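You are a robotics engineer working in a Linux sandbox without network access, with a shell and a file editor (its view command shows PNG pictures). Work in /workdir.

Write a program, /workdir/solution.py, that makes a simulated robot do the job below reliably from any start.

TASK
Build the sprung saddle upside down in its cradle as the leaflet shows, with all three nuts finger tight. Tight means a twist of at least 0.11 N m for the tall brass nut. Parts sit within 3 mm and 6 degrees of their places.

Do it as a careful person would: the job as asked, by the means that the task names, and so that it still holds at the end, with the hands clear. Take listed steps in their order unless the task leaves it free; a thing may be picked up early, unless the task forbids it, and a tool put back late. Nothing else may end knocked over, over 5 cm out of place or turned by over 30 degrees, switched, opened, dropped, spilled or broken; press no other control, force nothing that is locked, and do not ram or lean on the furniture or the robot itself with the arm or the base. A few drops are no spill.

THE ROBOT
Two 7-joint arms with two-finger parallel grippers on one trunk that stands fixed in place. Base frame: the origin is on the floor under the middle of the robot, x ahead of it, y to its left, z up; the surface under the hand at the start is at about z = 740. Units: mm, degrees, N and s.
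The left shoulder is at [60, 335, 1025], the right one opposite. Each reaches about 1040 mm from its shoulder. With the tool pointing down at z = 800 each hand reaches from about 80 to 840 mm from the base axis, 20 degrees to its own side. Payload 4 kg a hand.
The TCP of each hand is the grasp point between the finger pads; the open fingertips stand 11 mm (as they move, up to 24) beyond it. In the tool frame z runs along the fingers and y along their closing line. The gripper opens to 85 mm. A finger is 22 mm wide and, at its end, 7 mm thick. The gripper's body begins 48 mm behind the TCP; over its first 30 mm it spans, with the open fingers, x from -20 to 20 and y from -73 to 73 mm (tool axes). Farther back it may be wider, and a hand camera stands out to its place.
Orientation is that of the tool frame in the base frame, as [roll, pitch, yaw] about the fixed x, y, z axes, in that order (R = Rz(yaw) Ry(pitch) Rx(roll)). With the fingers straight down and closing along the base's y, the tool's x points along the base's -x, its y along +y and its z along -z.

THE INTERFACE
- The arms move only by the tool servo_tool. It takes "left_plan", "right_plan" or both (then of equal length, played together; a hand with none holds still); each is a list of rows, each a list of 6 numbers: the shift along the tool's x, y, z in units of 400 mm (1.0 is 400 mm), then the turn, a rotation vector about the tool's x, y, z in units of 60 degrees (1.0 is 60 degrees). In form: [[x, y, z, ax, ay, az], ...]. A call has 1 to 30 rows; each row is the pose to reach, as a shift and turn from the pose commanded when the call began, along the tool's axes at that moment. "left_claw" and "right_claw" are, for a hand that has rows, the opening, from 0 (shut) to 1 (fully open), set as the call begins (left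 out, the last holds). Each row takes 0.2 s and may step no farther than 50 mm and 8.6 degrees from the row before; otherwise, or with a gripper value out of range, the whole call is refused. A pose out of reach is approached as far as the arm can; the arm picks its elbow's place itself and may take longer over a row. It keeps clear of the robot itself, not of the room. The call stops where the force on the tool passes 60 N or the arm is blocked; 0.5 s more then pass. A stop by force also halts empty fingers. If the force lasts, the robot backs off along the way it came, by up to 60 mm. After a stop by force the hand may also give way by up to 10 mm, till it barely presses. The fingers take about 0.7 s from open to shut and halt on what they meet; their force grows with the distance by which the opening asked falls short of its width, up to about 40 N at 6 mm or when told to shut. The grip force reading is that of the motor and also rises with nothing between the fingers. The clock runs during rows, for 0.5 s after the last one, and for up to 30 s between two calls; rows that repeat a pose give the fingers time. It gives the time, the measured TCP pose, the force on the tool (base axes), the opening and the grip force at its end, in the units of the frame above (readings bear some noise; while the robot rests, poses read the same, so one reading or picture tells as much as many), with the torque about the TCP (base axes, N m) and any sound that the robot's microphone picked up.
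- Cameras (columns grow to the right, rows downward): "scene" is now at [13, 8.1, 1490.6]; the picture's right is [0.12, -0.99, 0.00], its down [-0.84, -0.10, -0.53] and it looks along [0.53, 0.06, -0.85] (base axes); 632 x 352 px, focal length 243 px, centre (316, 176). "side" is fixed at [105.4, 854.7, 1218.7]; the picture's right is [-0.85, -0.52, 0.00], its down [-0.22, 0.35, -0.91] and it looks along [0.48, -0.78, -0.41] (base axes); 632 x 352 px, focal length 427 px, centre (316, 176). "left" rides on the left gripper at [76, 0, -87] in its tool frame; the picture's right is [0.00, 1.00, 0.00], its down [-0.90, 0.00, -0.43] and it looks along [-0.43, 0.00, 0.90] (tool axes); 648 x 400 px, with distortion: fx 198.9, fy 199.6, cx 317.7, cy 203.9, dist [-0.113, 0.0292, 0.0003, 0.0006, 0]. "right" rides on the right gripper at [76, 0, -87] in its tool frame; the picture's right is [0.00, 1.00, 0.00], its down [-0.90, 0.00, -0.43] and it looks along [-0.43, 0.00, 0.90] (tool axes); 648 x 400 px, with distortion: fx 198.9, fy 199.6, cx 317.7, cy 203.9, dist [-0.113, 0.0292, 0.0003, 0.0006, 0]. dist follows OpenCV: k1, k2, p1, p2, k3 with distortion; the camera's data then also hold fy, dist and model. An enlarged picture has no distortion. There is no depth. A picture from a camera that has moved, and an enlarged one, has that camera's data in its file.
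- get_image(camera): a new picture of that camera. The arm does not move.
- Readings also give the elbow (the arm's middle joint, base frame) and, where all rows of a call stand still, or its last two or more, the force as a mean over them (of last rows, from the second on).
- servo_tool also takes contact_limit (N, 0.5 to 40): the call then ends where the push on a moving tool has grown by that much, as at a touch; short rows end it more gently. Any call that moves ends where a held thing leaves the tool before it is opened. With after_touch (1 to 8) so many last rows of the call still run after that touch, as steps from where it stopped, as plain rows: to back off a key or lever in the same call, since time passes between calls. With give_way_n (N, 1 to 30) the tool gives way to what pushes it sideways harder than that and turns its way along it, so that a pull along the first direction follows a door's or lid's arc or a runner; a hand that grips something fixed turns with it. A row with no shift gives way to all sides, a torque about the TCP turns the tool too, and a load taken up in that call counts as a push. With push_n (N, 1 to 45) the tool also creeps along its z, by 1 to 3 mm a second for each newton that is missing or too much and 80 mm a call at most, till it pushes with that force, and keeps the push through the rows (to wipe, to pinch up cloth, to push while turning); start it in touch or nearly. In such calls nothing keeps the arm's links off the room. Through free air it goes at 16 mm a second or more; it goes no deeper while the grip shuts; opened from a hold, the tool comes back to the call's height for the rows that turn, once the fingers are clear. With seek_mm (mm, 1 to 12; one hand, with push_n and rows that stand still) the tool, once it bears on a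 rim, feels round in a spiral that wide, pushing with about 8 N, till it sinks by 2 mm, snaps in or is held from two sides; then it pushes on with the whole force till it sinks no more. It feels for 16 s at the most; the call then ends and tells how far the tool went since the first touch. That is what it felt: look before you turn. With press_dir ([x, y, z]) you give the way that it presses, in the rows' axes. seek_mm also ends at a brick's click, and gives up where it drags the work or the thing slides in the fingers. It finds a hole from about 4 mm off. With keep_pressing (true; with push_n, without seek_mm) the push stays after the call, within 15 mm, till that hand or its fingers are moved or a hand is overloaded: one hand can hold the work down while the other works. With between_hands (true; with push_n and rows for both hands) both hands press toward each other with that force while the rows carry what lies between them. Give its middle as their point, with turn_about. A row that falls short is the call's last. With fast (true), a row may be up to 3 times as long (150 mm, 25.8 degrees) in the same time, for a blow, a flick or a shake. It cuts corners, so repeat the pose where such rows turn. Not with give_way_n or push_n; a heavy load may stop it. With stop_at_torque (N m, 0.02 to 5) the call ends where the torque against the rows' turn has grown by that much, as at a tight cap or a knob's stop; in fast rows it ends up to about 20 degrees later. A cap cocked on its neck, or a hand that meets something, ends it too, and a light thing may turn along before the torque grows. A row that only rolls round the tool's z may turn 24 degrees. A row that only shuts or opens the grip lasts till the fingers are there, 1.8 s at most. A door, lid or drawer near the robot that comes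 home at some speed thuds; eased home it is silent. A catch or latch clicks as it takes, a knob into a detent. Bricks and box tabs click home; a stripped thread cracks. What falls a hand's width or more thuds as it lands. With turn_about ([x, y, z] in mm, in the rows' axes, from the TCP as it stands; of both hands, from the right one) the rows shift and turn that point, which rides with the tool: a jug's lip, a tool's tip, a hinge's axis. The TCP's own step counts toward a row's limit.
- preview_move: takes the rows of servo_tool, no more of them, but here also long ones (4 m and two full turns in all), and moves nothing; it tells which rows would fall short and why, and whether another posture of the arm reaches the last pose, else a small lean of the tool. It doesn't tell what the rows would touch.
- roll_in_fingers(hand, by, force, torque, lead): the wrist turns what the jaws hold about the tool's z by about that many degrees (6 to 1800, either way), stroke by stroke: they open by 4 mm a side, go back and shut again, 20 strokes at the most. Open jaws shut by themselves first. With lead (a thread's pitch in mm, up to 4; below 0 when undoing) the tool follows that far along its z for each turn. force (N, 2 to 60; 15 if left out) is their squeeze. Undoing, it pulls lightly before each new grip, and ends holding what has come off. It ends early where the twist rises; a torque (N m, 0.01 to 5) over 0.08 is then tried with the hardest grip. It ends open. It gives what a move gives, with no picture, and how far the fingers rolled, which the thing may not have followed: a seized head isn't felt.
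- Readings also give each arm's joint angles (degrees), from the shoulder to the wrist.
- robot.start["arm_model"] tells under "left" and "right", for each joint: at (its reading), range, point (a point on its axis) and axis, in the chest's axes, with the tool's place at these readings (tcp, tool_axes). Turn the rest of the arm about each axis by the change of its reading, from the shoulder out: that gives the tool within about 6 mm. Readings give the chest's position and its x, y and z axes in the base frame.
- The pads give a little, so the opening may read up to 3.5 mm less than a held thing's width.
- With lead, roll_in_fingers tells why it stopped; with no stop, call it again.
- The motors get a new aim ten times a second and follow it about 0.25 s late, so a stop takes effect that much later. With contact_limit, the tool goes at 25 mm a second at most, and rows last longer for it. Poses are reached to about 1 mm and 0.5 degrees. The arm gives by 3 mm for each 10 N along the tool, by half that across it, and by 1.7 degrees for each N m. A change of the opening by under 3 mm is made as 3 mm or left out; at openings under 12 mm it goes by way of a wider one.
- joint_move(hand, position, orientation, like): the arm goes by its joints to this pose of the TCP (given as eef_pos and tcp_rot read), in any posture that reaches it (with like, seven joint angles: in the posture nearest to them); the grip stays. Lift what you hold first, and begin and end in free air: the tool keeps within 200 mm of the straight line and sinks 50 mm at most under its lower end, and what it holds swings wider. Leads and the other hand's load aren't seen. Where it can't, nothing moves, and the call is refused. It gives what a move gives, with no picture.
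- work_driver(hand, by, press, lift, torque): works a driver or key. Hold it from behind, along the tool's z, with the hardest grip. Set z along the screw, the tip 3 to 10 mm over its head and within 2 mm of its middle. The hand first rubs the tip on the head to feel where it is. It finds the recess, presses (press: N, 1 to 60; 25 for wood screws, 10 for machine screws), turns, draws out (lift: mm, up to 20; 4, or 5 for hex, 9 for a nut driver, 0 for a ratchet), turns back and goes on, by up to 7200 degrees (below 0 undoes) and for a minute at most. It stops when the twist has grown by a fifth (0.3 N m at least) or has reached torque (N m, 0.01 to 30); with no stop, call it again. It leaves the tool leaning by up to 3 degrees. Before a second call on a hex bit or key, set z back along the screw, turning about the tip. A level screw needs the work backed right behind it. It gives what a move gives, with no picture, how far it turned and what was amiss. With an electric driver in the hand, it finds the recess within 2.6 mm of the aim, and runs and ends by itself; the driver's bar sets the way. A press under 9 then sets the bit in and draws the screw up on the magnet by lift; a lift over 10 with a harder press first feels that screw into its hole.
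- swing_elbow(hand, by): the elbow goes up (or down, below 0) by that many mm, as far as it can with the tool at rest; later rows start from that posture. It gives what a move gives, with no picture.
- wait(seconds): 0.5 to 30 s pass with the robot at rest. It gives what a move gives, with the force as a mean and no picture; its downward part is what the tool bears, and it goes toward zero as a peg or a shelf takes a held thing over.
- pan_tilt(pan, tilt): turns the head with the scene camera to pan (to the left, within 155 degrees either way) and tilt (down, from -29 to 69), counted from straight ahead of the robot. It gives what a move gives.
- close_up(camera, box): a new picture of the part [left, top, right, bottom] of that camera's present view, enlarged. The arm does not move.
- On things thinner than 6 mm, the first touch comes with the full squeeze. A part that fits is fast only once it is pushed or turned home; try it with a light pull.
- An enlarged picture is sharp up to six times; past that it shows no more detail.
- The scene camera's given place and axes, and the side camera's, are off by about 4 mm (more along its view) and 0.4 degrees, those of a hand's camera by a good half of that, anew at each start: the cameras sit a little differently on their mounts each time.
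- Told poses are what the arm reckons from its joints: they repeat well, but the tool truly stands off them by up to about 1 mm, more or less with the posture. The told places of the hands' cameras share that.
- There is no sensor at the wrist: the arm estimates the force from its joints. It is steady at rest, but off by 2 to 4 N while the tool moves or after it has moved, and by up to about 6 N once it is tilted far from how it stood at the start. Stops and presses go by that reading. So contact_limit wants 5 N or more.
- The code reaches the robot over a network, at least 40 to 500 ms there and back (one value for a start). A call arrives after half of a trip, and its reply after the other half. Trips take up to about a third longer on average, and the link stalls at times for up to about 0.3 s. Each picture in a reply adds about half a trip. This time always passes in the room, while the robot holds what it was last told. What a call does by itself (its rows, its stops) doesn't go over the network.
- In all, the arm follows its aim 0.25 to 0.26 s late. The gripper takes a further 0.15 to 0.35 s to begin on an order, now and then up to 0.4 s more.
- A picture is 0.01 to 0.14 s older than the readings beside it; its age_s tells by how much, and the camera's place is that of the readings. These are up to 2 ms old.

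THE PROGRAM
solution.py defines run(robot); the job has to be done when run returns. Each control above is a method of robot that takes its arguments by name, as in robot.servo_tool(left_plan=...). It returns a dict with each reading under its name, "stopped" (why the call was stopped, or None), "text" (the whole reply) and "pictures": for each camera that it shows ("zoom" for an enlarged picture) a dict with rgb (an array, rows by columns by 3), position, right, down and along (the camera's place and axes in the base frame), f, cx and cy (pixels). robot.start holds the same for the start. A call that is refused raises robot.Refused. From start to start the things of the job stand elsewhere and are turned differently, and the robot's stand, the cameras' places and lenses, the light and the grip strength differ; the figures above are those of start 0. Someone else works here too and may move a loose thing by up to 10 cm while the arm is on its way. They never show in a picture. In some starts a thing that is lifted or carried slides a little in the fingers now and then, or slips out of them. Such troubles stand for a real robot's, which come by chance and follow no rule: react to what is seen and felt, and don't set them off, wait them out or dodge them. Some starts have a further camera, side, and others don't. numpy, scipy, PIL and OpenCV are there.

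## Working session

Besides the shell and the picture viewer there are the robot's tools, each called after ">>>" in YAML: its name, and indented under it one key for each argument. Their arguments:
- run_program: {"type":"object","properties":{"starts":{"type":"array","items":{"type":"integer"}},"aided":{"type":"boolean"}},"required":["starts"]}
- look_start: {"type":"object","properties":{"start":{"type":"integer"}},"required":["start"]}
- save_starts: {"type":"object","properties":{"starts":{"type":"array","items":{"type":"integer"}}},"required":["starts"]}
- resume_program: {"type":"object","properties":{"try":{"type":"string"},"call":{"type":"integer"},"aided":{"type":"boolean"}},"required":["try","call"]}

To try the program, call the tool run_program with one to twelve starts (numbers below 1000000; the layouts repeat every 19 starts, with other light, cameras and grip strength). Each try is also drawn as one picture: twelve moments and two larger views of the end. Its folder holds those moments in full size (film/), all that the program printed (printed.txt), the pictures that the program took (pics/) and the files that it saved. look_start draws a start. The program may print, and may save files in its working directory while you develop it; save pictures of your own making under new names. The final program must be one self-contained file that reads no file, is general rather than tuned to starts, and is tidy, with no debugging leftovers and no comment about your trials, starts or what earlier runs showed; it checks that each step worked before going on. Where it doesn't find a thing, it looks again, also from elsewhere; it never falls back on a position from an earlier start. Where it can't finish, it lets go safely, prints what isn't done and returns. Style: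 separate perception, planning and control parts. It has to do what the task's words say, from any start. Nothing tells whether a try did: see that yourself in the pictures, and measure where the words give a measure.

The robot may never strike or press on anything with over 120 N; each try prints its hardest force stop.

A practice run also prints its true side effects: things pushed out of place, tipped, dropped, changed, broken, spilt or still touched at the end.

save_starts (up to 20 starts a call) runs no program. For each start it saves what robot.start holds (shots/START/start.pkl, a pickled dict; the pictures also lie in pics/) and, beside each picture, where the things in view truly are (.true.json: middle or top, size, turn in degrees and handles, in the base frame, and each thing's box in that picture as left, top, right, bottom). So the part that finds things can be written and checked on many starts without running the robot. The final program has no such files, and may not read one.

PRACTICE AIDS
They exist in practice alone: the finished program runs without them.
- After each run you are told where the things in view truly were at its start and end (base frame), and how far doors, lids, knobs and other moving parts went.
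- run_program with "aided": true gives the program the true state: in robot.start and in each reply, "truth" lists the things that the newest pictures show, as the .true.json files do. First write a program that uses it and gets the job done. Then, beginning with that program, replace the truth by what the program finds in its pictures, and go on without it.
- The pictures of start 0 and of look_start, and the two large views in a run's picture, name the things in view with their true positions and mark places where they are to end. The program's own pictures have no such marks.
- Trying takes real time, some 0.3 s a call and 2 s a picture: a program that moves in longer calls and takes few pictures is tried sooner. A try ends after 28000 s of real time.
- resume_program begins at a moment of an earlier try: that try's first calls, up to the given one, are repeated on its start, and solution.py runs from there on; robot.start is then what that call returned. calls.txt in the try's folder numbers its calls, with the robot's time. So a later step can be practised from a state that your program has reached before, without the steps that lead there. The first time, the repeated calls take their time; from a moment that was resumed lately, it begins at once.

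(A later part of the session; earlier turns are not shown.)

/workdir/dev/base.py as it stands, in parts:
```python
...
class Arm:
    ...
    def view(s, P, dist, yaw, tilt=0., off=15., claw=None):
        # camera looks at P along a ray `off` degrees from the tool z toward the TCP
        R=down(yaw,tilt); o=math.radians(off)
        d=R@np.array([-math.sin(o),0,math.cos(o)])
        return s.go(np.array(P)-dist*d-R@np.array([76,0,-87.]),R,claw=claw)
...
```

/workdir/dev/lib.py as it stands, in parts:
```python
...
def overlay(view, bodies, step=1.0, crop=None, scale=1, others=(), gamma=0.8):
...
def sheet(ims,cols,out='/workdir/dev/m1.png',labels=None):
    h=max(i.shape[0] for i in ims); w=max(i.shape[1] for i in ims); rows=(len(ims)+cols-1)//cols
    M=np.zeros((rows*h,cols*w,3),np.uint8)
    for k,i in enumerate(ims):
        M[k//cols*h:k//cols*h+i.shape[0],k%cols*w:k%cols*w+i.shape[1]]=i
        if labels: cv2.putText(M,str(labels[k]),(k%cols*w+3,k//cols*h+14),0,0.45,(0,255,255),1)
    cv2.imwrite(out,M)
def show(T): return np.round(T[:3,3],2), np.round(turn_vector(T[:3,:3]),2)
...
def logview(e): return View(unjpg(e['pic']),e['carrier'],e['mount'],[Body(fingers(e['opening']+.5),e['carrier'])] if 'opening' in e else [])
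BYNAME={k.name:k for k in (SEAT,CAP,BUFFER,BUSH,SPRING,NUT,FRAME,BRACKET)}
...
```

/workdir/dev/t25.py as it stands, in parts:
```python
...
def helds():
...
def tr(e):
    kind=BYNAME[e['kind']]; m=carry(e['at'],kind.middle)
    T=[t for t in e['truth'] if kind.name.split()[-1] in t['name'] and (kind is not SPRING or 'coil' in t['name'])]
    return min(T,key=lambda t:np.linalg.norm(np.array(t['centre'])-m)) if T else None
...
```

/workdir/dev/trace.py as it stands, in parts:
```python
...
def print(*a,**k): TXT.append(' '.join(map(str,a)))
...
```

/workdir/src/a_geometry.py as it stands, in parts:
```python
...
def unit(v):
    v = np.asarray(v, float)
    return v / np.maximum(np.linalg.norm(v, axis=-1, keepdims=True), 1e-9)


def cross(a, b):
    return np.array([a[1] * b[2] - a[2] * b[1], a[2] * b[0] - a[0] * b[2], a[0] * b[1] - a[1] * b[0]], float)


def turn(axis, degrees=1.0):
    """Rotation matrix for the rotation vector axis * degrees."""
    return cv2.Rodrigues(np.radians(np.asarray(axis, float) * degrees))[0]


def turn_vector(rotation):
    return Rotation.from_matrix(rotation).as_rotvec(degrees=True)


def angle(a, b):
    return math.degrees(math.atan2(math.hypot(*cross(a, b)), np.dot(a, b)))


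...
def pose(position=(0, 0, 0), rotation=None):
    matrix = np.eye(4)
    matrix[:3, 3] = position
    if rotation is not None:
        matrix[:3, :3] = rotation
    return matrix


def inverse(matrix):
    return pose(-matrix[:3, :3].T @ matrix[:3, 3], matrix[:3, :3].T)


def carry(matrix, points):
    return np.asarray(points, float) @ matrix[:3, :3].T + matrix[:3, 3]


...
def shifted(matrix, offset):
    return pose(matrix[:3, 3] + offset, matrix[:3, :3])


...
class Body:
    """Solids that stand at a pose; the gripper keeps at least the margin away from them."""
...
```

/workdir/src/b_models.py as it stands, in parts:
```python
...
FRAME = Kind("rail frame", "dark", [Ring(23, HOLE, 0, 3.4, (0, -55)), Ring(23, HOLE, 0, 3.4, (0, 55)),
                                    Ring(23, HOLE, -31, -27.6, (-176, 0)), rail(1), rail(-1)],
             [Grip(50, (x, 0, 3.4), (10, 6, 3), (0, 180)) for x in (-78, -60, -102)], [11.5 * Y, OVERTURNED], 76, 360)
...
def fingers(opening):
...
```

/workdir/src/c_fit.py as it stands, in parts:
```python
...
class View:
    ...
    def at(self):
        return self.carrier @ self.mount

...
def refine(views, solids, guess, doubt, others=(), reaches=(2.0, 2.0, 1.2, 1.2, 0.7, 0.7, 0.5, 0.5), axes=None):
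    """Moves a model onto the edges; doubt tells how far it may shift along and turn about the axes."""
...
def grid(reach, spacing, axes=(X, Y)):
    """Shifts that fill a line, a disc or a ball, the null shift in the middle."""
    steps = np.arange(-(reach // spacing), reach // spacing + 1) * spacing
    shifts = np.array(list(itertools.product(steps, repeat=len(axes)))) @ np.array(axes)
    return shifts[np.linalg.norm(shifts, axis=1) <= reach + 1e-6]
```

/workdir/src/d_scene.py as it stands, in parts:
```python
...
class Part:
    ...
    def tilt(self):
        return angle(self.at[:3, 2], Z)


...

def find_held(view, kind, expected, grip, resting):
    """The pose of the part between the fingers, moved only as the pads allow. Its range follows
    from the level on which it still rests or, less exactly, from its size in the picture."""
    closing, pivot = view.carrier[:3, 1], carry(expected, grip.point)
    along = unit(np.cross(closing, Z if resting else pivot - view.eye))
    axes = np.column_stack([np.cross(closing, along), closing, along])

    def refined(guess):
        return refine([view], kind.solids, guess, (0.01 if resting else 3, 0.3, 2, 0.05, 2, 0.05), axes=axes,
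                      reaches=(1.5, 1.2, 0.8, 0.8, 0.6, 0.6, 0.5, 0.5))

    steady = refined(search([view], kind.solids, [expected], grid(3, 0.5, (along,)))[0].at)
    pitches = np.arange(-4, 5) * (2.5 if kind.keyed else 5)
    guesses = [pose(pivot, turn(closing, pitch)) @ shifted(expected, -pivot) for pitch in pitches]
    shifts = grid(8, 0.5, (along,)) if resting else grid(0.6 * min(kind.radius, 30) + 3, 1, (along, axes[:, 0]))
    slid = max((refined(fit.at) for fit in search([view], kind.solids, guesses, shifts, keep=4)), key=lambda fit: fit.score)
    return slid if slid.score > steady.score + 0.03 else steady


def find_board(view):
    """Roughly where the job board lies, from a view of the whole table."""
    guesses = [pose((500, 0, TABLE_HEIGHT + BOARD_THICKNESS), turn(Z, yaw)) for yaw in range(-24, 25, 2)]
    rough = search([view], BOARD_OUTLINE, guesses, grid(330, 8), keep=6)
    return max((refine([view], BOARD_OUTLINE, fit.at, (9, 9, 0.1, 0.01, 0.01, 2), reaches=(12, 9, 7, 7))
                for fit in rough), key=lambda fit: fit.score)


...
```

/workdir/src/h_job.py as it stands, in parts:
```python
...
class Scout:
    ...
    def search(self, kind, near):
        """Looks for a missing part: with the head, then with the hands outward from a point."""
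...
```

```bash
cd /workdir/dev; cat t27.py t26.py t25.py trace.py lib.py; grep -n "def find_held" -A22 src_020/d_scene.py
```

```text
__name__='x'; exec(open('/workdir/dev/t25.py').read())
H=helds(); st=collections.defaultdict(list); t0=time.time()
for k,(run,i,a,b) in enumerate(H):
    kind=BYNAME[b['kind']]; ta,tb=tr(a),tr(b)
    if not ta or not tb or k%2!=int(sys.argv[1]): continue
    tip=carry(b['carrier'],(0,0,15)); grip=min(kind.grips,key=lambda g:np.linalg.norm(carry(b['guess'],g.point)-tip)+abs(g.width-b['opening']))
    f=find_held(logview(b),kind,b['guess'],grip,False)
    d=carry(inverse(b['carrier']),tb['centre'])-carry(inverse(a['carrier']),ta['centre'])
    def est(T): return carry(inverse(b['carrier'])@T,kind.middle)-carry(inverse(a['carrier'])@a['at'],kind.middle)
    g=lambda t:min(t,180-t); tilt=lambda T:g(angle(T[:3,2],Z))
    r=[np.linalg.norm(est(b['at'])-d),np.linalg.norm(est(f.at)-d),abs(tilt(b['at'])-g(tb['tilt'])),abs(tilt(f.at)-g(tb['tilt']))]; st[kind.name].append(r)
    if max(r[:2])>2.5 or max(r[2:])>3.5: print(k,kind.name[-7:],'slid',d.round(1),'old',est(b['at']).round(1),'new',est(f.at).round(1),'%.2f'%f.score,'tilt',tb['tilt'],'old %.0f new %.0f'%(tilt(b['at']),tilt(f.at)))
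for n,r in st.items(): print(n,len(r),np.sqrt((np.array(r)**2).mean(0)))
print(time.time()-t0)
__name__='x'; exec(open('/workdir/dev/t25.py').read())
H=helds(); ims=[]; lab=[]
for k in map(int,sys.argv[1:]):
    for e in H[k][2:]:
        ims.append(overlay(logview(e),[Body(BYNAME[e['kind']].solids,e['at'])],step=3,scale=.45)); lab.append(f"{k} t{tr(e)['tilt']}")
sheet(ims,4,labels=lab)
exec(open('/workdir/dev/lib.py').read())
import os
def helds():
    if os.path.exists('helds.pkl'): return pickle.load(open('helds.pkl','rb'))
    H=[]
    for f in sorted(glob.glob('/workdir/runs/02[2-4]_start*/log.pkl')):
        L=pickle.load(open(f,'rb'))
        for i,e in enumerate(L):
            if e['tag']=='held' and L[i-1]['tag']=='held' and L[i-2]['tag']=='held' and L[i-1]['t']!=e['t']:
                H.append((f.split('/')[-2][-3:],i,L[i-1],e))
    pickle.dump(H,open('helds.pkl','wb')); return H
def tr(e):
    kind=BYNAME[e['kind']]; m=carry(e['at'],kind.middle)
    T=[t for t in e['truth'] if kind.name.split()[-1] in t['name'] and (kind is not SPRING or 'coil' in t['name'])]
    return min(T,key=lambda t:np.linalg.norm(np.array(t['centre'])-m)) if T else None
if __name__=='__main__':
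  H=helds(); print(len(H))
  for k,(run,i,a,b) in enumerate(H):
    kind=BYNAME[b['kind']]; ta,tb=tr(a),tr(b)
    if not ta or not tb: continue
    d=carry(inverse(b['carrier']),tb['centre'])-carry(inverse(a['carrier']),ta['centre'])
    pred=b['carrier']@inverse(a['carrier'])@a['at']; 
    est=carry(inverse(b['carrier'])@b['at'],kind.middle)-carry(inverse(a['carrier'])@a['at'],kind.middle)
    tilt=lambda T:angle(T[:3,2],Z); f=lambda t:min(t,180-t)
    if np.linalg.norm(d)>1.7 or abs(f(tilt(pred))-f(tb['tilt']))>2.5: print(k,run,i,kind.name[-7:],'slid',d.round(1),'est',est.round(1),'tilt true',tb['tilt'],'pred %.0f est %.0f'%(tilt(pred),tilt(b['at'])),'w',a['opening'],b['opening'])
# ---- dev only: tracing
import pickle,traceback,sys,time as _time
np.set_printoptions(precision=2,suppress=True,linewidth=200)
LOG=[]; RIG=[]; ELB=[]; TXT=[]; _print=print
def print(*a,**k): TXT.append(' '.join(map(str,a)))
def now(): return '%6.1f'%RIG[0].readings['time'] if RIG else ''
def sh(T): return np.r_[T[:3,3],turn_vector(T[:3,:3])]
def keep(tag,v,**kw):
    LOG.append(dict(tag=tag,t=now(),pic=dict(rgb=cv2.imencode('.jpg',v.rgb,[1,97,cv2.IMWRITE_JPEG_SAMPLING_FACTOR,cv2.IMWRITE_JPEG_SAMPLING_FACTOR_444])[1],f=v.f,cx=v.centre[0]+.5,cy=v.centre[1]+.5),carrier=v.carrier,mount=v.mount,**({'opening':v.opening} if hasattr(v,'opening') else {}),truth=RIG[0].readings.get('truth'),**kw))
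    return len(LOG)-1
def truth_of(kind,p):
    T=[t for t in RIG[0].readings.get('truth',[]) if kind.name.split()[-1] in t['name'] and (kind is not SPRING or 'coil' in t['name'])]
    if not T: return ''
    t=min(T,key=lambda t:np.linalg.norm(np.array(t['centre'])-p)); return f"| true {np.array(t['centre'])-p} tilt {t['tilt']}"
def truths(kind): return [(rel(t['centre']).tolist(),t['tilt']) for t in RIG[0].readings.get('truth',[]) if kind.name.split()[-1] in t['name'] and (kind is not SPRING or 'coil' in t['name'])]
def after(owner,name):
    def deco(fn):
        old=owner[name] if isinstance(owner,dict) else getattr(owner,name)
        def new(*a,**k):
            r=old(*a,**k); fn(r,*a,**k); return r
        owner.__setitem__(name,new) if isinstance(owner,dict) else setattr(owner,name,new)
    return deco
def before(owner,name):
    def deco(fn):
        old=getattr(owner,name)
        def new(*a,**k):
            fn(*a,**k); return old(*a,**k)
        setattr(owner,name,new)
    return deco
G=globals(); SC=[]
def rel(p): return (np.array(p)-SC[0].board[:3,3]).round(0)
def snap(s): return dict(board=s.board,leaflet=s.leaflet,loose=[(p.kind.name,p.at,p.located) for p in s.loose],fitted=[(p.kind.name,p.at) for p in s.fitted])
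@after(Rig,'__init__')
def _(r,self,robot): RIG.append(self)
@after(Scene,'__init__')
def _(r,self,board): SC[:]=[self]
@after(Arm,'look')
def _(v,self,*a): v.opening=self.opening
@after(Rig,'call')
def _(r,self,control,**k):
    for side in ('left','right'):
        if side+'_elbow' in r: ELB.append((r['time'],side,control,*r[side+'_elbow'],*r[side+'_eef_pos'],*r[side+'_joint angles']))
    odd=[l for l in r['text'].split('\n') if 'leant' in l or 'sound' in l or 'thud' in l]
    if odd: print(now(),'   !!',control,odd,'elbows',r.get('left_elbow'),r.get('right_elbow'))
    if r.get('stopped') or control in('roll_in_fingers','joint_move','swing_elbow') or 'seek_mm' in k:
        side=k.get('hand') or ('left' if 'left_plan' in k else 'right')
        print(now(),'   *',control,{a:b for a,b in k.items() if 'plan' not in a and 'press' not in a},'->',r.get('stopped'),rel(r[side+'_eef_pos']) if SC else '','z',r[side+'_eef_pos'][2],'F',r[side+'_ft_force'],'w',r[side+'_grip_width'],[l for l in r['text'].split('\n') if not l.startswith(('left','right','chest','head','time','truth'))][:4] if control!='servo_tool' or 'seek_mm' in k else '')
for _n in ('find_board','find_leaflet'):
    after(G,_n)(lambda f,v,*a,_n=_n: print(now(),_n,'%.2f'%f.score,sh(f.at),'#',keep(_n,v,at=f.at)))
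@after(G,'find_pads')
def _(r,v,o): print(now(),'pads %.2f'%r[1],'#',keep('pads',v))
@after(G,'find_saddle')
def _(r,V,*a): print(now(),'saddle %.2f'%r[1].score,sh(r[1].at),'#',[keep('saddle',v,at=r[1].at) for v in V])
@after(G,'find_board_again')
def _(f,v,b,fr): print(now(),'board_again %.2f'%f.score,sh(inverse(b)@f.at),'#',keep('board',v,at=f.at))
_spot=spot_parts
def spot_parts(V,s):
    n=len(s.loose); st=snap(s); _spot(V,s)
    print(now(),'spot',' '.join(f'{p.kind.name.split()[-1]}{rel(p.at[:3,3])}' for p in s.loose[n:]),'#',[keep('spot',v.view,scene=st) for v in V][0])
@after(G,'sightings')
def _(R,V,s,kind):
    if len(s.rests)<6 or s.mistaken: print(now(),'sightings',kind.name,[(round(float(f.score),2),rel(carry(f.at,kind.middle)).tolist()) for f in R[:4]],truths(kind),'#',[keep('sight',v.view,scene=snap(s),kind_=kind.name) for v in V][:1])
@after(G,'locate')
def _(f,V,s,part): m=carry(f.at,part.kind.middle); print(now(),'  locate',part.kind.name,'%.2f'%f.score,rel(m),'moved',m-part.middle,'tilt %.0f'%angle(f.at[:3,2],Z),'colour',[round(float(colour_share(v,s,Part(part.kind,f.at))),2) for v in V],truth_of(part.kind,m),'#',[keep('locate',v,kind=part.kind.name,at=f.at,guess=part.at,scene=snap(s)) for v in V][0])
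@after(G,'find_again')
def _(f,v,part,o): print(now(),'  again %.2f'%f.score,f.at[:3,3]-part.at[:3,3],truth_of(part.kind,f.at[:3,3]),'#',keep('again',v,kind=part.kind.name,at=f.at,guess=part.at))
@after(G,'find_held')
def _(f,v,kind,e,grip,resting): print(now(),'  held %.2f'%f.score,int(resting),(f.at[:3,3]-e[:3,3])@v.carrier[:3,:3],turn_vector(f.at[:3,:3]@e[:3,:3].T)@v.carrier[:3,:3],'w',v.opening,truth_of(kind,carry(f.at,kind.middle)),'#',keep('held',v,kind=kind.name,at=f.at,guess=e))
@after(G,'find_studs')
def _(f,V,b,studs,o): print(now(),'  studs %.2f'%f.score,sh(inverse(b)@f.at)[[0,1,5]],'#',[keep('stud',v,studs=studs,at=f.at) for v in V][0])
@after(G,'find_fitted')
def _(f,v,kind,place,h,o): print(now(),'  fitted',kind.name,'%.2f'%f.score,f.at[:3,3]-place[:3,3],truth_of(kind,place[:3,3]),'#',keep('fitted',v,kind=kind.name,at=f.at,guess=place,scene=snap(SC[0])))
for _n in ('plan_fitting','plan_standing'):
    after(G,_n)(lambda p,s,part,step,fees,_n=_n: print(now(),'--',_n,step,part.kind.name,rel(part.at[:3,3]),p and f'{p.side} g{part.kind.grips.index(p.grip)} cost {p.cost:.1f} lean {angle(p.pick[:3,2],-Z):.0f}/{angle(p.put[:3,2],-Z):.0f} drop {p.drop} to {rel(p.put[:3,3])}'))
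@after(Fitter,'lower')
def _(r,self,hold,end,*a): print(now(),'  lowered',hold.arm.at[:3,3]-end[:3,3],hold.arm.reading('ft_force'))
@before(Builder,'recover')
def _(self,h): print(now(),'HITCH',self.todo[0],h,rel(self.pilot.working.at[:3,3]),'w',self.pilot.working.opening)
@after(Builder,'recover')
def _(r,self,h): print(now(),'TRUTH',truths(self.todo[0].kind))
_run=run
def run(robot):
    t=_time.time()
    try: (G.get('dev_run') or _run)(robot)
    except Exception: print(traceback.format_exc()); _print(TXT[-1][-300:])
    import resource; print(now(),'END real %.0f cpu %.0f rss %d'%(_time.time()-t,_time.process_time(),resource.getrusage(resource.RUSAGE_SELF).ru_maxrss//1024))
    _print(TXT[-2][:200],TXT[-1]); open('trace.txt','w').write('\n'.join(TXT)+'\n')
    pickle.dump(ELB,open('elb.pkl','wb')); pickle.dump(LOG,open('log.pkl','wb'))
import glob,pickle,sys,time
for _f in sorted(glob.glob('/workdir/src/[a-y]_*.py')): exec(compile(open(_f).read(),_f,'exec'))
np.set_printoptions(precision=2,suppress=True,linewidth=160)
def overlay(view, bodies, step=1.0, crop=None, scale=1, others=(), gamma=0.8):
    im=np.ascontiguousarray((255*(view.rgb[:,:,::-1]/255.)**gamma).astype(np.uint8)); o=np.zeros(2)
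    if crop is not None:
        P,r=crop; c=view.pixels(np.array(P,float)); r=r/view.mm_per_pixel(np.array(P,float))
        scale=scale/(2*r); o=c-r
        M=np.array([[scale,0,-o[0]*scale],[0,scale,-o[1]*scale]]); n=int(round(2*r*scale))
        im=cv2.warpAffine(im,M,(n,n),flags=cv2.INTER_CUBIC)
    elif scale!=1: im=cv2.warpAffine(im,np.array([[scale,0,0],[0,scale,0.]]),(int(im.shape[1]*scale),int(im.shape[0]*scale)),flags=cv2.INTER_CUBIC)
    for k,b in enumerate(bodies):
        _,px,_=view.outline(b,step,others)
        for p in (px-o)*scale: cv2.circle(im,(int(p[0]*16),int(p[1]*16)),10,[(255,0,255),(255,255,0),(0,255,0)][k%3],-1,cv2.LINE_AA,4)
    return im
def sheet(ims,cols,out='/workdir/dev/m1.png',labels=None):
    h=max(i.shape[0] for i in ims); w=max(i.shape[1] for i in ims); rows=(len(ims)+cols-1)//cols
    M=np.zeros((rows*h,cols*w,3),np.uint8)
    for k,i in enumerate(ims):
        M[k//cols*h:k//cols*h+i.shape[0],k%cols*w:k%cols*w+i.shape[1]]=i
        if labels: cv2.putText(M,str(labels[k]),(k%cols*w+3,k//cols*h+14),0,0.45,(0,255,255),1)
    cv2.imwrite(out,M)
def show(T): return np.round(T[:3,3],2), np.round(turn_vector(T[:3,:3]),2)
def plane(view, O, U, V, ur, vr, s=4., grid=10, gamma=.7):
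    us=np.arange(ur[0],ur[1],1/s); vs=np.arange(vr[0],vr[1],1/s)
    uu,vv=np.meshgrid(us,vs)
    P=np.array(O,float)+uu[...,None]*np.array(U,float)+vv[...,None]*np.array(V,float)
    px=view.pixels(P).astype(np.float32)
    im=cv2.remap((255*(view.rgb[:,:,::-1]/255.)**gamma).astype(np.uint8),px,None,cv2.INTER_CUBIC)
    if grid:
        o=im.copy()
        for u in range(int(np.ceil(ur[0]/grid))*grid,int(ur[1]),grid):
            x=int((u-ur[0])*s); cv2.line(o,(x,0),(x,o.shape[0]),(0,255,255),1)
        for v in range(int(np.ceil(vr[0]/grid))*grid,int(vr[1]),grid):
            y=int((v-vr[0])*s); cv2.line(o,(0,y),(o.shape[1],y),(0,255,255),1)
        im=cv2.addWeighted(im,.8,o,.2,0)
        for u in range(int(np.ceil(ur[0]/grid/2))*grid*2,int(ur[1]),grid*2): cv2.putText(im,str(u),(int((u-ur[0])*s),10),0,.35,(0,0,255))
        for v in range(int(np.ceil(vr[0]/grid/2))*grid*2,int(vr[1]),grid*2): cv2.putText(im,str(v),(0,int((v-vr[0])*s)),0,.35,(0,0,255))
    return im
def fit_dims(views, make, p0, sig, reaches=(3,3,2,2,1,1,.7,.7,.5,.5), step=0.7, others=()):
    """make(params dict)->list of Body. Fits params by moving edge samples (nearest neighbour correspondence)."""
    keys=[k for k in sig]; p=dict(p0)
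    from scipy.spatial import cKDTree
    for reach in reaches:
        A=[];b=[];W=[]
        for v in views:
            for bi,body in enumerate(make(p)):
                pts,off,sl,w=edge_equations(v,body,step,reach,others)
                if not len(pts): continue
                def allpts(B):
                    e=carry(inverse(B.at),v.eye); ed=[x for s in B.solids for x in s.edges(e,step)]
                    return carry(B.at,np.vstack([x[0] for x in ed]))
                base=allpts(body); idx=cKDTree(base).query(pts)[1]; J=[]
                for k in keys:
                    for h in (1e-4,-1e-4):
                        q=dict(p); q[k]+=h; n=allpts(make(q)[bi])
                        if len(n)==len(base): break
                    J.append(((n-base)[idx]*sl).sum(1)/h if len(n)==len(base) else np.zeros(len(idx)))
                A.append(np.array(J).T); b.append(off); W.append(w)
        A=np.vstack(A); b=np.concatenate(b); W=np.concatenate(W)
        S=np.diag([1/sig[k]**2 for k in keys]); d=np.array([p[k]-p0[k] for k in keys])
        x=np.linalg.solve(A.T@(A*W[:,None])/.09+S,A.T@(b*W)/.09-S@d)
        for k,dx in zip(keys,x): p[k]+=dx
    print('score',np.sqrt(W).mean(),{k:round(float(p[k]),2) for k in keys})
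    return p
def logs(pattern='00[67]_start*'):
    for f in sorted(glob.glob(f'/workdir/runs/{pattern}/log.pkl')):
        D=pickle.load(open(f,'rb')); D['name']=f.split('/')[-2]; yield D
CIT=pose((75.75,0,-86.5),turn(Y,-25.47)@turn(Z,90))
def handview(e,mount=None):
    v=View(e['pic'],e['tool'],CIT@(pose() if mount is None else mount),[Body(fingers(e['opening']+.5),e['tool'])]); return v
def headview(e,mount=None): return View(e['pic'],told_pose(e['pic']),pose() if mount is None else mount)
exec(open('/workdir/dev/truthlib.py').read())
def layout(s):
    import json
    seen={}
    for f in glob.glob(f'/workdir/shots/{s}/pics/*.true.json'):
        for t in json.load(open(f))['things']: seen[(t['name'],tuple(t['centre']))]=t
    return list(seen.values())
def unjpg(p): return dict(p,rgb=cv2.imdecode(p['rgb'],1)) if p['rgb'].ndim<3 else p
def logview(e): return View(unjpg(e['pic']),e['carrier'],e['mount'],[Body(fingers(e['opening']+.5),e['carrier'])] if 'opening' in e else [])
BYNAME={k.name:k for k in (SEAT,CAP,BUFFER,BUSH,SPRING,NUT,FRAME,BRACKET)}
def logsheet(run,tags=None,cols=4,scale=.5,sel=slice(None),out='/workdir/dev/m1.png'):
    L=[e for e in pickle.load(open(f'/workdir/runs/{run}/log.pkl','rb')) if tags is None or e['tag'] in tags][sel]; ims=[]
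    for e in L:
        v=logview(e); b=[Body(BYNAME[e['kind']].solids,e['at'])] if 'kind' in e else [Body([s for k in e['studs'] for s in stud_end(*STUD_TIPS[k])],e['at'])] if 'studs' in e else []
        ims.append(overlay(v,b,step=5*v.mm_per_pixel(b[0].at[:3,3])/scale if b else 1,scale=scale))
    sheet(ims,cols,out,labels=[e['tag'] for e in L])

def load(run):
    return pickle.load(open(glob.glob(f'/workdir/runs/{run}*/log.pkl')[0],'rb'))
def unsnap(d):
    s=Scene(d['board']); s.leaflet=d['leaflet']; s.loose=[Part(BYNAME[k],at,l) for k,at,l in d['loose']]; s.fitted=[Part(BYNAME[k],at,True) for k,at in d['fitted']]; return s
def pics(run,idx,cols=3,scale=.66,marks=True,out='/workdir/dev/m1.png'):
    L=load(run); ims=[]
    for i in idx:
        e=L[i]; v=logview(e); b=[Body(BYNAME[e['kind']].solids,e['at'])] if 'kind' in e else [Body([s for k in e['studs'] for s in stud_end(*STUD_TIPS[k])],e['at'])] if 'studs' in e else []
        ims.append(overlay(v,b if marks else [],step=7*v.mm_per_pixel(b[0].at[:3,3])/scale if b else 1,scale=scale))
    sheet(ims,cols,out,labels=[f"{i} {L[i]['tag']} {L[i]['t']}" for i in idx])
111:def find_held(view, kind, expected, along):
112-    """The pose of the part between the fingers. One picture does not tell its range, so it is
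113-    taken to have shifted only along one direction, and turned only as the pads allow."""
114-    closing = view.carrier[:3, 1]
115-    along = unit(along - closing * (closing @ along))
116-    axes = np.column_stack([np.cross(closing, along), closing, along])
117-    rough = search([view], kind.solids, [expected], grid(9, 0.75, (along,)))[0]
118-    return refine([view], kind.solids, rough.at, (0.01, 0.3, 2, 0.05, 2, 0.05), axes=axes,
119-                  reaches=(1.5, 1.2, 0.8, 0.8, 0.6, 0.6))
120-
121-
122-def find_board(view):
123-    """Roughly where the job board lies, from a view of the whole table."""
124-    guesses = [pose((500, 0, TABLE_HEIGHT + BOARD_THICKNESS), turn(Z, yaw)) for yaw in range(-24, 25, 2)]
125-    rough = search([view], BOARD_OUTLINE, guesses, grid(330, 8), keep=6)
126-    return max((refine([view], BOARD_OUTLINE, fit.at, (9, 9, 0.1, 0.01, 0.01, 2), reaches=(12, 9, 7, 7))
127-                for fit in rough), key=lambda fit: fit.score)
128-
129-
130-def find_board_again(view, board, freely):
131-    """The board's pose near where it was: slid on the table or, freely, moved in any way."""
132-    rough = search([view], BOARD_OUTLINE, [board], grid(20, 2))[0]
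133-    doubt = (5, 5, 5, 0.3, 0.3, 0.6) if freely else (5, 5, 0.1, 0.01, 0.01, 0.6)
```

```bash
cd /workdir/dev; grep -n "class Hold" -A48 src_020/h_job.py; python3 t25.py
```

```text
169:class Hold:
170-    """A part between the fingers of an arm."""
171-
172-    def __init__(self, arm, part):
173-        self.arm, self.kind, self.pick = arm, part.kind, arm.at
174-        self.opening = arm.opening
175-        self.at = inverse(arm.at) @ part.at
176-        self.at[1, 3] -= carry(self.at, self.kind.grip)[1]
177-        self.seen = self.look(self.at, np.cross(Z, arm.at[:3, 1]))
178-        if not self.kind.keyed:
179-            self.at = pose(self.seen[:3, 3], self.at[:3, :3] if part.tilt < 2 else self.seen[:3, :3])
180-
181-    @property
182-    def load(self):
183-        return carry(self.at, self.kind.rim[::3])
184-
185-    @property
186-    def kept(self):
187-        return abs(self.arm.opening - self.opening) < 4 and self.arm.reading("grip_force") > 10
188-
189-    def look(self, expected, along):
190-        """The part's pose in the tool frame, as the hand's camera sees it."""
191-        kind, at = self.kind, self.arm.at @ expected
192-        view = self.arm.look(carry(at, (-40, 0, 0) if kind is FRAME else (0, 0, 0)), min(kind.radius + 6, 100))
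193-        fit = find_held(view, kind, at, along)
194-        if fit.score < 0.7 * kind.least_score:
195-            raise Hitch(f"the {kind.name} is not between the fingers as it should be")
196-        return inverse(self.arm.at) @ fit.at
197-
198-    def check(self):
199-        """Takes note if the part has slid in the fingers."""
200-        if not self.kept:
201-            raise Hitch(f"the {self.kind.name} has left the fingers")
202-        seen = self.look(self.seen, -Z)
203-        slide = seen @ inverse(self.seen)
204-        if np.abs(carry(slide, self.load) - self.load).max() > 1:
205-            self.at, self.seen = slide @ self.at, seen
206-
207-
208-class Fitter:
209-    """Takes parts up, and stands them on the board or fits them on their studs."""
210-
211-    def __init__(self, pilot):
212-        self.pilot, self.rig, self.scene = pilot, pilot.rig, pilot.scene
213-        self.hold = None
214-
215-    def reach(self, part, plan):
216-        """Brings the open fingers round a part."""
217-        arm, kind = self.rig.arms[plan.side], part.kind
257
6 120 101  spring slid [-1.3  0.3 -2.2] est [-0.6  0.1  0.6] tilt true 179 pred 180 est 180 w 40.5 40.5
50 203 25 ng seat slid [ 0.1 -0.4 -0.6] est [-0.4  0.   0.1] tilt true 4 pred 0 est 4 w 44.5 44.5
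55 203 65  spring slid [-1.2  0.5 22.9] est [6.1 0.1 5.3] tilt true 0 pred 0 est 1 w 41.6 41.3
63 203 161 nut slid [-0.5 -0.2  0.6] est [-0.7  0.   0.8] tilt true 180 pred 3 est 5 w 14.1 14.1
65 207 23 ng seat slid [-0.3  0.5 -5.5] est [-1.2  0.1 -3.9] tilt true 2 pred 1 est 1 w 44.4 44.4
69 207 57  spring slid [-0.8 -0.5  2.2] est [ 0.6 -0.   2. ] tilt true 0 pred 1 est 1 w 40.5 40.8
86 209 69  spring slid [-0.9  0.1  0.4] est [ 6.2 -0.1  5.3] tilt true 16 pred 0 est 0 w 41.7 41.7
108 202 126 bracket slid [-1.3  0.6  0.2] est [ 0.4  0.1 -0.4] tilt true 0 pred 3 est 4 w 10.9 10.9
112 204 61 ng seat slid [ 0.2 -0.4 -0.6] est [-0.1 -0.   0.2] tilt true 72 pred 69 est 69 w 45.6 45.6
131 205 60  spring slid [0.4 0.  4.6] est [0.4 0.1 3.1] tilt true 0 pred 0 est 1 w 40.3 40.9
132 205 66  spring slid [0.8 0.6 4.2] est [-5.   0.1 -3.2] tilt true 3 pred 0 est 1 w 40.3 40.9
142 205 168 nut slid [-0.8  0.1 -2.2] est [-0.1 -0.  -2.4] tilt true 180 pred 2 est 0 w 13.9 13.9
157 206 156 nut slid [ 0.1 -0.4 -1.9] est [-0.  -0.1 -1.5] tilt true 0 pred 0 est 0 w 14.0 14.0
170 208 118 l frame slid [ 1.6 -1.1  3.6] est [-0.2  0.  -0.5] tilt true 6 pred 1 est 1 w 49.7 49.7
234 213 98 bracket slid [-1.   1.1  3.3] est [0.9 0.3 1.2] tilt true 0 pred 1 est 3 w 10.7 10.7
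246 214 77  spring slid [-0.2  1.   1.7] est [ 0.4 -0.   1.3] tilt true 0 pred 1 est 1 w 40.3 40.3
250 214 103 l frame slid [-0.1  0.9  1.4] est [1.1 0.3 1.6] tilt true 4 pred 0 est 0 w 49.7 49.7
```

```bash
cd /workdir/dev; python3 t26.py 250 170; python3 - <<'E'
__name__='x'; exec(open('/workdir/dev/t25.py').read())
H=helds()
for k,(run,i,a,b) in enumerate(H):
    if b['kind']=='rail frame':
        print(k,run,tr(a)['tilt'],tr(b)['tilt'],'tool pitch',round(angle(b['carrier'][:3,2],-Z)),'in tool',show(inverse(b['carrier'])@b['at']))
E
```

```text
11 120 11 0 tool pitch 0 in tool (array([77.9 ,  0.04, 15.51]), array([-179.98,   -0.01,   -0.83]))
29 200 0 0 tool pitch 0 in tool (array([77.79, -0.05, 16.33]), array([179.78,   0.07,   0.14]))
45 201 0 0 tool pitch 0 in tool (array([78.12, -0.07, 15.51]), array([-179.81,    0.1 ,    0.41]))
60 203 0 0 tool pitch 0 in tool (array([77.39, -0.25, 15.88]), array([-179.92,    0.31,   -0.18]))
74 207 0 0 tool pitch 0 in tool (array([76.53, -0.22, 16.34]), array([-179.89,    0.25,   -0.09]))
91 209 0 0 tool pitch 0 in tool (array([77.4 , -0.  , 16.02]), array([-179.92,   -0.11,    0.06]))
107 202 0 0 tool pitch 0 in tool (array([77.04,  0.08, 15.77]), array([-179.89,   -0.03,   -0.04]))
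122 204 0 0 tool pitch 0 in tool (array([77.64,  0.12, 15.17]), array([179.81,   0.12,   0.09]))
137 205 0 0 tool pitch 0 in tool (array([77.77, -0.03, 15.99]), array([179.92,  -0.04,  -0.04]))
153 206 0 0 tool pitch 0 in tool (array([77.74, -0.44, 16.14]), array([-179.98,    0.55,   -0.11]))
169 208 0 0 tool pitch 0 in tool (array([76.92, -0.29, 17.61]), array([179.84,  -0.33,   0.56]))
170 208 0 6 tool pitch 0 in tool (array([61.33,  0.05, 12.72]), array([-179.81,   -0.19,    2.66]))
185 210 0 0 tool pitch 0 in tool (array([76.82, -0.14, 16.38]), array([-179.82,    0.18,   -0.22]))
202 211 0 0 tool pitch 0 in tool (array([77.57,  0.25, 16.27]), array([179.83,   0.37,   0.34]))
217 212 0 0 tool pitch 0 in tool (array([77.71, -0.05, 14.47]), array([179.83,   0.04,  -0.12]))
233 213 0 0 tool pitch 0 in tool (array([77.43, -0.34, 16.33]), array([179.9 ,  -0.35,   0.07]))
250 214 0 4 tool pitch 0 in tool (array([79.27,  0.45, 17.38]), array([179.91,   0.15,  -0.42]))
```

View /workdir/dev/m1.png

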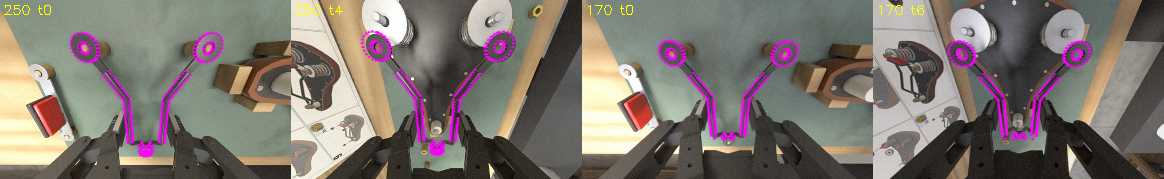

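```bash
cd /workdir/dev; cat > t28.py <<'E'
__name__='x'; exec(open('/workdir/dev/t25.py').read())
H=helds()
for k in map(int,sys.argv[1:]):
    run,i,a,b=H[k]; kind=BYNAME[b['kind']]; v=logview(b); e=b['guess']
    tip=carry(b['carrier'],(0,0,15)); grip=min(kind.grips,key=lambda g:np.linalg.norm(carry(e,g.point)-tip)+abs(g.width-b['opening']))
    c=v.carrier[:3,1]; pivot=carry(e,grip.point); out=[]
    for pitch in range(-8,9,1):
        g=pose(pivot,turn(c,pitch))@shifted(e,-pivot)
        r=search([v],kind.solids,[g],grid(6,.5,(v.carrier[:3,2],)),keep=1)[0]
        f=refine([v],kind.solids,r.at,(0.7,0.3,2,0.05,2,0.3),axes=v.carrier[:3,:3],reaches=(1.5,1.2,.8,.8,.6,.6,.5,.5))
        d=(carry(f.at,grip.point)-pivot)@v.carrier[:3,:3]
        print(k,pitch,'%.2f %.2f'%(r.score,f.score),d,turn_vector(f.at[:3,:3]@e[:3,:3].T)@v.carrier[:3,:3])
    print(tr(b))
E
python3 t28.py 250 170 233 2>&1 | cut -c1-250
```

```text
250 -8 0.31 0.20 [-0.09 -0.13 -2.34] [ 0.02 -6.99  0.22]
250 -7 0.34 0.20 [ 0.43 -0.22 -3.21] [ 0.02 -6.66  0.25]
250 -6 0.36 0.24 [ 0.32 -0.23 -1.03] [ 0.01 -5.32  0.17]
250 -5 0.37 0.27 [ 0.25 -0.08  0.19] [ 0.   -4.15  0.07]
250 -4 0.36 0.27 [ 0.27 -0.07  0.32] [ 0.   -3.96  0.05]
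250 -3 0.37 0.30 [0.14 0.14 1.42] [-0.   -2.74 -0.11]
250 -2 0.39 0.31 [0.01 0.21 2.32] [-0.   -1.64 -0.17]
250 -1 0.42 0.29 [0.02 0.17 3.05] [-0.   -1.61 -0.04]
250 0 0.43 0.29 [-0.03  0.3   3.46] [-0.   -0.16 -0.19]
250 1 0.42 0.32 [-0.13  0.52  2.62] [-0.    0.62 -0.07]
250 2 0.42 0.30 [0.04 0.34 1.68] [-0.    2.58 -0.07]
250 3 0.40 0.31 [0.05 0.45 2.06] [-0.    2.72 -0.09]
250 4 0.40 0.27 [-0.03  0.25  3.  ] [ 0.    3.84 -0.09]
250 5 0.39 0.26 [ 0.05 -0.05  3.95] [-0.    4.77  0.06]
250 6 0.38 0.26 [ 0.05 -0.08  4.23] [-0.    5.04  0.06]
250 7 0.37 0.21 [ 0.04 -0.05  5.67] [-0.    6.25  0.  ]
250 8 0.32 0.19 [ 0.56 -0.22  5.75] [-0.02  7.9   0.24]
{'name': 'black rail frame', 'centre': [454.0, -19.0, 854.0], 'size': [199.0, 133.0, 42.0], 'yaw': -90.0, 'tilt': 4, 'foot_top_z': [827.0, 881.0]}
170 -8 0.21 0.14 [-0.28 -0.13  3.48] [ 0.   -6.41  0.03]
170 -7 0.22 0.14 [ 0.1  -0.02  4.44] [-0.   -6.9  -0.02]
170 -6 0.23 0.14 [-0.15 -0.01  4.37] [-0.   -6.04 -0.01]
170 -5 0.27 0.16 [-0.1  -0.27 -4.27] [ 0.01 -2.81  0.11]
170 -4 0.31 0.17 [-0.09  0.06 -5.82] [-0.   -3.19 -0.07]
170 -3 0.36 0.18 [-0.14  0.05 -5.7 ] [-0.   -2.8  -0.09]
170 -2 0.39 0.21 [ 0.35 -0.05 -6.34] [-0.   -1.49 -0.06]
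170 -1 0.41 0.24 [ 0.34  0.01 -6.18] [-0.   -0.76  0.02]
170 0 0.42 0.23 [ 0.23 -0.11 -5.  ] [-0.    0.42  0.12]
170 1 0.43 0.25 [ 0.17 -0.28 -3.41] [-0.    1.86  0.22]
170 2 0.45 0.29 [ 0.38  0.12 -1.03] [ 0.    3.4  -0.12]
170 3 0.46 0.31 [ 0.3   0.15 -0.96] [ 0.    4.12 -0.06]
170 4 0.45 0.36 [ 0.32  0.21 -0.31] [ 0.    4.73 -0.12]
170 5 0.50 0.43 [0.23 0.13 0.57] [ 0.01  5.75 -0.11]
170 6 0.50 0.43 [0.22 0.13 0.58] [ 0.01  5.77 -0.1 ]
170 7 0.47 0.38 [0.25 0.25 1.4 ] [ 0.02  6.67 -0.21]
170 8 0.46 0.30 [0.38 0.1  2.3 ] [ 0.01  7.57 -0.11]
{'name': 'black rail frame', 'centre': [556.0, 173.0, 854.0], 'size': [199.0, 133.0, 42.0], 'yaw': -90.0, 'tilt': 6, 'foot_top_z': [823.0, 886.0]}
233 -8 0.40 0.22 [ 0.28 -0.14 -5.47] [ 0.01 -6.74  0.12]
233 -7 0.47 0.25 [ 0.09 -0.11 -4.58] [ 0.01 -5.78  0.1 ]
233 -6 0.53 0.26 [-0.03 -0.01 -3.7 ] [ 0.   -4.94  0.04]
233 -5 0.59 0.32 [ 0.31 -0.28 -4.41] [ 0.   -3.49  0.19]
233 -4 0.60 0.34 [ 0.27  0.   -3.27] [ 0.   -2.63  0.05]
233 -3 0.61 0.39 [ 0.19  0.07 -2.17] [ 0.   -1.86  0.03]
233 -2 0.64 0.48 [ 0.06  0.07 -0.91] [-0.   -0.89 -0.  ]
233 -1 0.69 0.62 [-0.1  -0.03  0.37] [-0.    0.15  0.01]
233 0 0.74 0.62 [-0.1  -0.03  0.37] [-0.    0.16  0.  ]
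233 1 0.71 0.62 [-0.1  -0.04  0.36] [-0.    0.17  0.  ]
233 2 0.66 0.51 [-0.16 -0.08  1.05] [-0.    0.82  0.02]
233 3 0.65 0.37 [-0.19 -0.36  3.15] [-0.01  2.49  0.16]
233 4 0.62 0.30 [-0.08 -0.04  4.62] [0.   3.54 0.  ]
233 5 0.59 0.27 [-0.06  0.02  6.16] [ 0.    4.51 -0.01]
233 6 0.53 0.23 [ 0.24 -0.03  4.31] [-0.    5.17  0.01]
233 7 0.47 0.19 [-0.07  0.11  5.5 ] [ 0.01  6.86 -0.12]
233 8 0.40 0.18 [-0.16 -0.02  6.69] [-0.    8.1   0.04]
{'name': 'black rail frame', 'centre': [505.0, 131.0, 856.0], 'size': [199.0, 133.0, 42.0], 'yaw': -90.0, 'tilt': 0, 'foot_top_z': [834.0, 877.0]}
```

```bash
cd /workdir/dev; cat > t29.py <<'E'
__name__='x'; exec(open('/workdir/dev/t25.py').read())
H=helds(); run,i,a,b=H[250]; kind=FRAME; v=logview(b); e=b['guess']; grip=kind.grips[0]
c=v.carrier[:3,1]; pivot=carry(e,grip.point)
g=pose(pivot,turn(c,4))@shifted(e,-pivot)
sheet([overlay(v,[],scale=1.0,gamma=.5),overlay(v,[Body(kind.solids,g)],step=3,gamma=.5),overlay(logview(a),[Body(kind.solids,a['at'])],step=3,gamma=.5),overlay(v,[Body(kind.solids,e)],step=3,gamma=.5)],2)
E
python3 t29.py
```

```text
(no output)
```

View /workdir/dev/m1.png

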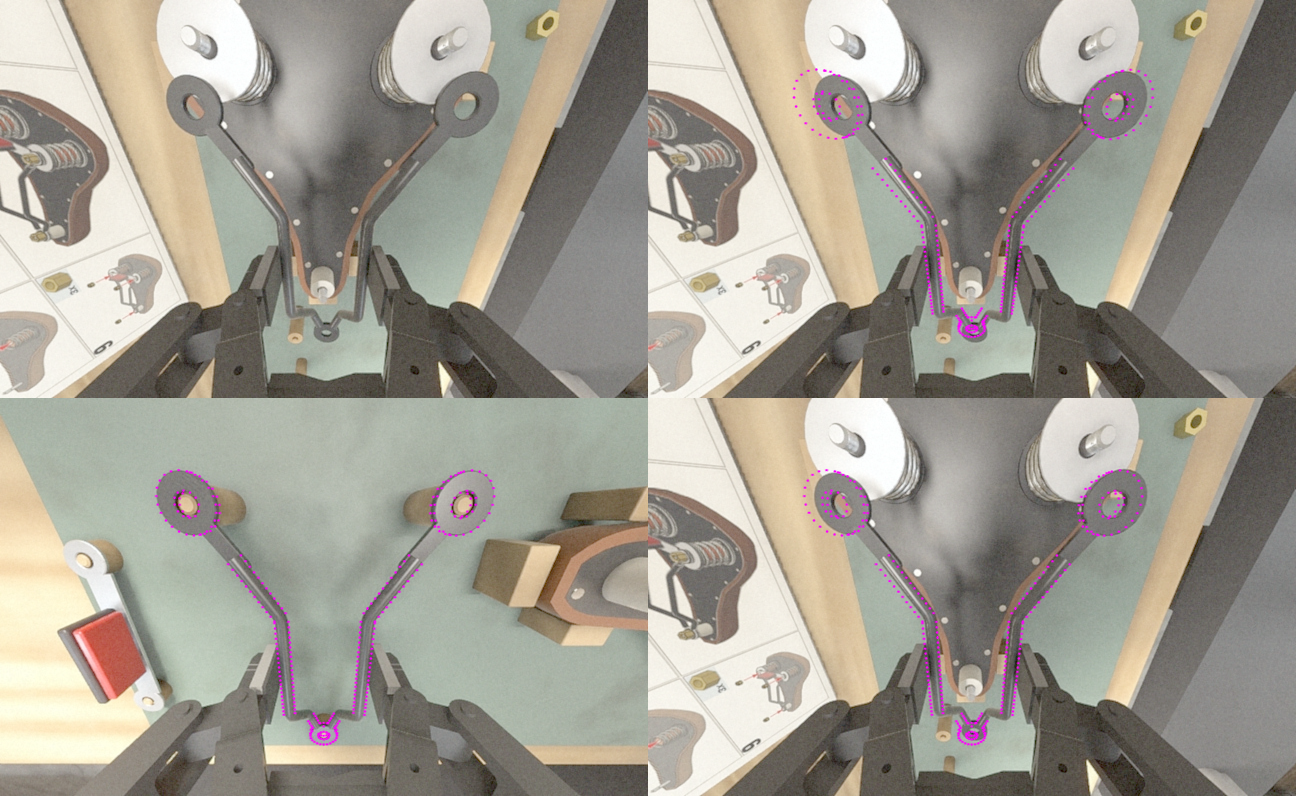

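```bash
cd /workdir; python3 - <<'E'
import re
p='src/d_scene.py'; s=open(p).read()
a=s.index('def find_held'); b=s.index('def find_board(view)')
s=s[:a]+'''def find_held(view, kind, expected, grip, resting):
    """The pose of the part between the fingers. One picture tells its range poorly, so it is taken
    to have shifted along one line only: along the level on which it still rests, or else along the fingers."""
    sideways, closing, forward = view.carrier[:3, :3].T
    along = unit(np.cross(closing, Z)) if resting else forward
    axes, pivot = np.column_stack([np.cross(closing, along), closing, along]), carry(expected, grip.point)
    roll = 2 if kind is FRAME else 0.05

    def best(turns, reach, keep):
        guesses = [pose(pivot, turn(by)) @ shifted(expected, -pivot) for by in turns]
        return max((refine([view], kind.solids, fit.at, (0.01, 0.3, 2, roll, 2, 0.05), axes=axes,
                           reaches=(1.5, 1.2, 0.8, 0.8, 0.6, 0.6, 0.5, 0.5))
                    for fit in search([view], kind.solids, guesses, grid(reach, 0.5, (along,)), keep=keep)),
                   key=lambda fit: fit.score)

    steady = best([0 * X], 3, 1)
    turns = grid(9, 2.2, (closing, sideways)) if kind is FRAME else grid(20, 4, (closing,))
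    slid = best(turns, 9 if resting else min(kind.radius, 25), 5)
    return slid if slid.score > 1.1 * steady.score + 0.02 else steady


'''+s[b:]
open(p,'w').write(s)
E
cd dev; cat > t27.py <<'E'
__name__='x'; exec(open('/workdir/dev/t25.py').read())
H=helds(); st=collections.defaultdict(list); t0=time.time()
for k,(run,i,a,b) in enumerate(H):
    kind=BYNAME[b['kind']]; ta,tb=tr(a),tr(b)
    if not ta or not tb or k%2!=int(sys.argv[1]): continue
    tip=carry(b['carrier'],(0,0,15)); grip=min(kind.grips,key=lambda g:np.linalg.norm(carry(b['guess'],g.point)-tip)+abs(g.width-b['opening']))
    fa=find_held(logview(a),kind,a['guess'],grip,False)
    f=find_held(logview(b),kind,b['carrier']@inverse(a['carrier'])@fa.at,grip,False)
    d=carry(inverse(b['carrier']),tb['centre'])-carry(inverse(a['carrier']),ta['centre'])
    def est(T,A): return carry(inverse(b['carrier'])@T,kind.middle)-carry(inverse(a['carrier'])@A,kind.middle)
    g=lambda t:min(t,180-t); tilt=lambda T:g(angle(T[:3,2],Z))
    r=[np.linalg.norm(est(b['at'],a['at'])-d),np.linalg.norm(est(f.at,fa.at)-d),abs(tilt(b['at'])-g(tb['tilt'])),abs(tilt(f.at)-g(tb['tilt']))]; st[kind.name].append(r)
    if max(r[:2])>2.5 or max(r[2:])>3.5: print(k,kind.name[-7:],'slid',d.round(1),'old',est(b['at'],a['at']).round(1),'new',est(f.at,fa.at).round(1),'%.2f %.2f'%(fa.score,f.score),'tilt',ta['tilt'],tb['tilt'],'old %.0f new %.0f %.0f'%(tilt(b['at']),tilt(fa.at),tilt(f.at)))
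for n,r in st.items(): print(n,len(r),np.sqrt((np.array(r)**2).mean(0)))
print(time.time()-t0)
E
export OMP_NUM_THREADS=1 OPENBLAS_NUM_THREADS=1; python3 t27.py 0 > o0.txt & python3 t27.py 1 > o1.txt; wait; cat o0.txt o1.txt
```

```text
6  spring slid [-1.3  0.3 -2.2] old [-0.6  0.1  0.6] new [ 0.  -0.1 -0.4] 0.31 0.35 tilt 90 179 old 0 new 90 1
40  spring slid [ 0.8 -0.3  0.1] old [-3.3 -0.1 -2.4] new [-0.  -0.1  1.3] 0.30 0.30 tilt 15 1 old 2 new 17 1
54  spring slid [-0.2 -0.8  0.2] old [ 0.9 -0.3  3.1] new [-0.  -0.  -0.3] 0.29 0.30 tilt 0 0 old 1 new 1 0
86  spring slid [-0.9  0.1  0.4] old [ 6.2 -0.1  5.3] new [ 0.  -0.   0.4] 0.26 0.24 tilt 0 16 old 0 new 4 20
108 bracket slid [-1.3  0.6  0.2] old [ 0.4  0.1 -0.4] new [-0.1  0.2 -0.3] 0.44 0.43 tilt 0 0 old 4 new 1 0
132  spring slid [0.8 0.6 4.2] old [-5.   0.1 -3.2] new [0.3 0.  5.6] 0.29 0.33 tilt 21 3 old 1 new 19 4
170 l frame slid [ 1.6 -1.1  3.6] old [-0.2  0.  -0.5] new [1.7 0.2 3.6] 0.43 0.43 tilt 0 6 old 1 new 1 6
234 bracket slid [-1.   1.1  3.3] old [0.9 0.3 1.2] new [-0.1  0.2  4. ] 0.38 0.48 tilt 1 0 old 3 new 0 0
250 l frame slid [-0.1  0.9  1.4] old [1.1 0.3 1.6] new [0.2 0.9 2.4] 0.54 0.51 tilt 0 4 old 0 new 0 4
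spring seat 17 [0.93 0.74 1.01 1.83]
buffer 18 [1.18 0.72 1.   0.63]
coil spring 23 [3.1  1.   3.42 1.05]
spring cap 16 [1.02 1.13 1.15 1.65]
nose bush 11 [0.8  0.75 1.26 1.18]
reflector bracket 10 [1.43 1.06 1.91 0.47]
nut 28 [1.04 0.83 0.43 0.42]
rail frame 6 [2.13 1.01 2.34 0.29]
81.35417127609253
55  spring slid [-1.2  0.5 22.9] old [6.1 0.1 5.3] new [-0.3  0.  21.6] 0.40 0.34 tilt 0 0 old 1 new 0 4
63 nut slid [-0.5 -0.2  0.6] old [-0.7  0.   0.8] new [ 0.  -0.   0.1] 0.53 0.57 tilt 180 180 old 5 new 0 0
87  spring slid [-0.2  0.4 -0.6] old [ 3.4 -0.   4.1] new [-0.  0.  0.] 0.27 0.28 tilt 0 0 old 0 new 0 0
spring seat 18 [0.9  0.6  0.47 1.18]
buffer 20 [0.89 0.63 0.77 0.59]
coil spring 23 [4.28 1.03 0.77 1.36]
spring cap 16 [1.18 0.94 0.96 1.14]
rail frame 11 [0.95 0.93 0.34 0.38]
nut 29 [0.78 0.74 0.92 0.35]
nose bush 5 [0.69 0.72 1.35 1.28]
reflector bracket 6 [1.09 1.18 1.93 0.71]
81.73435997962952
```

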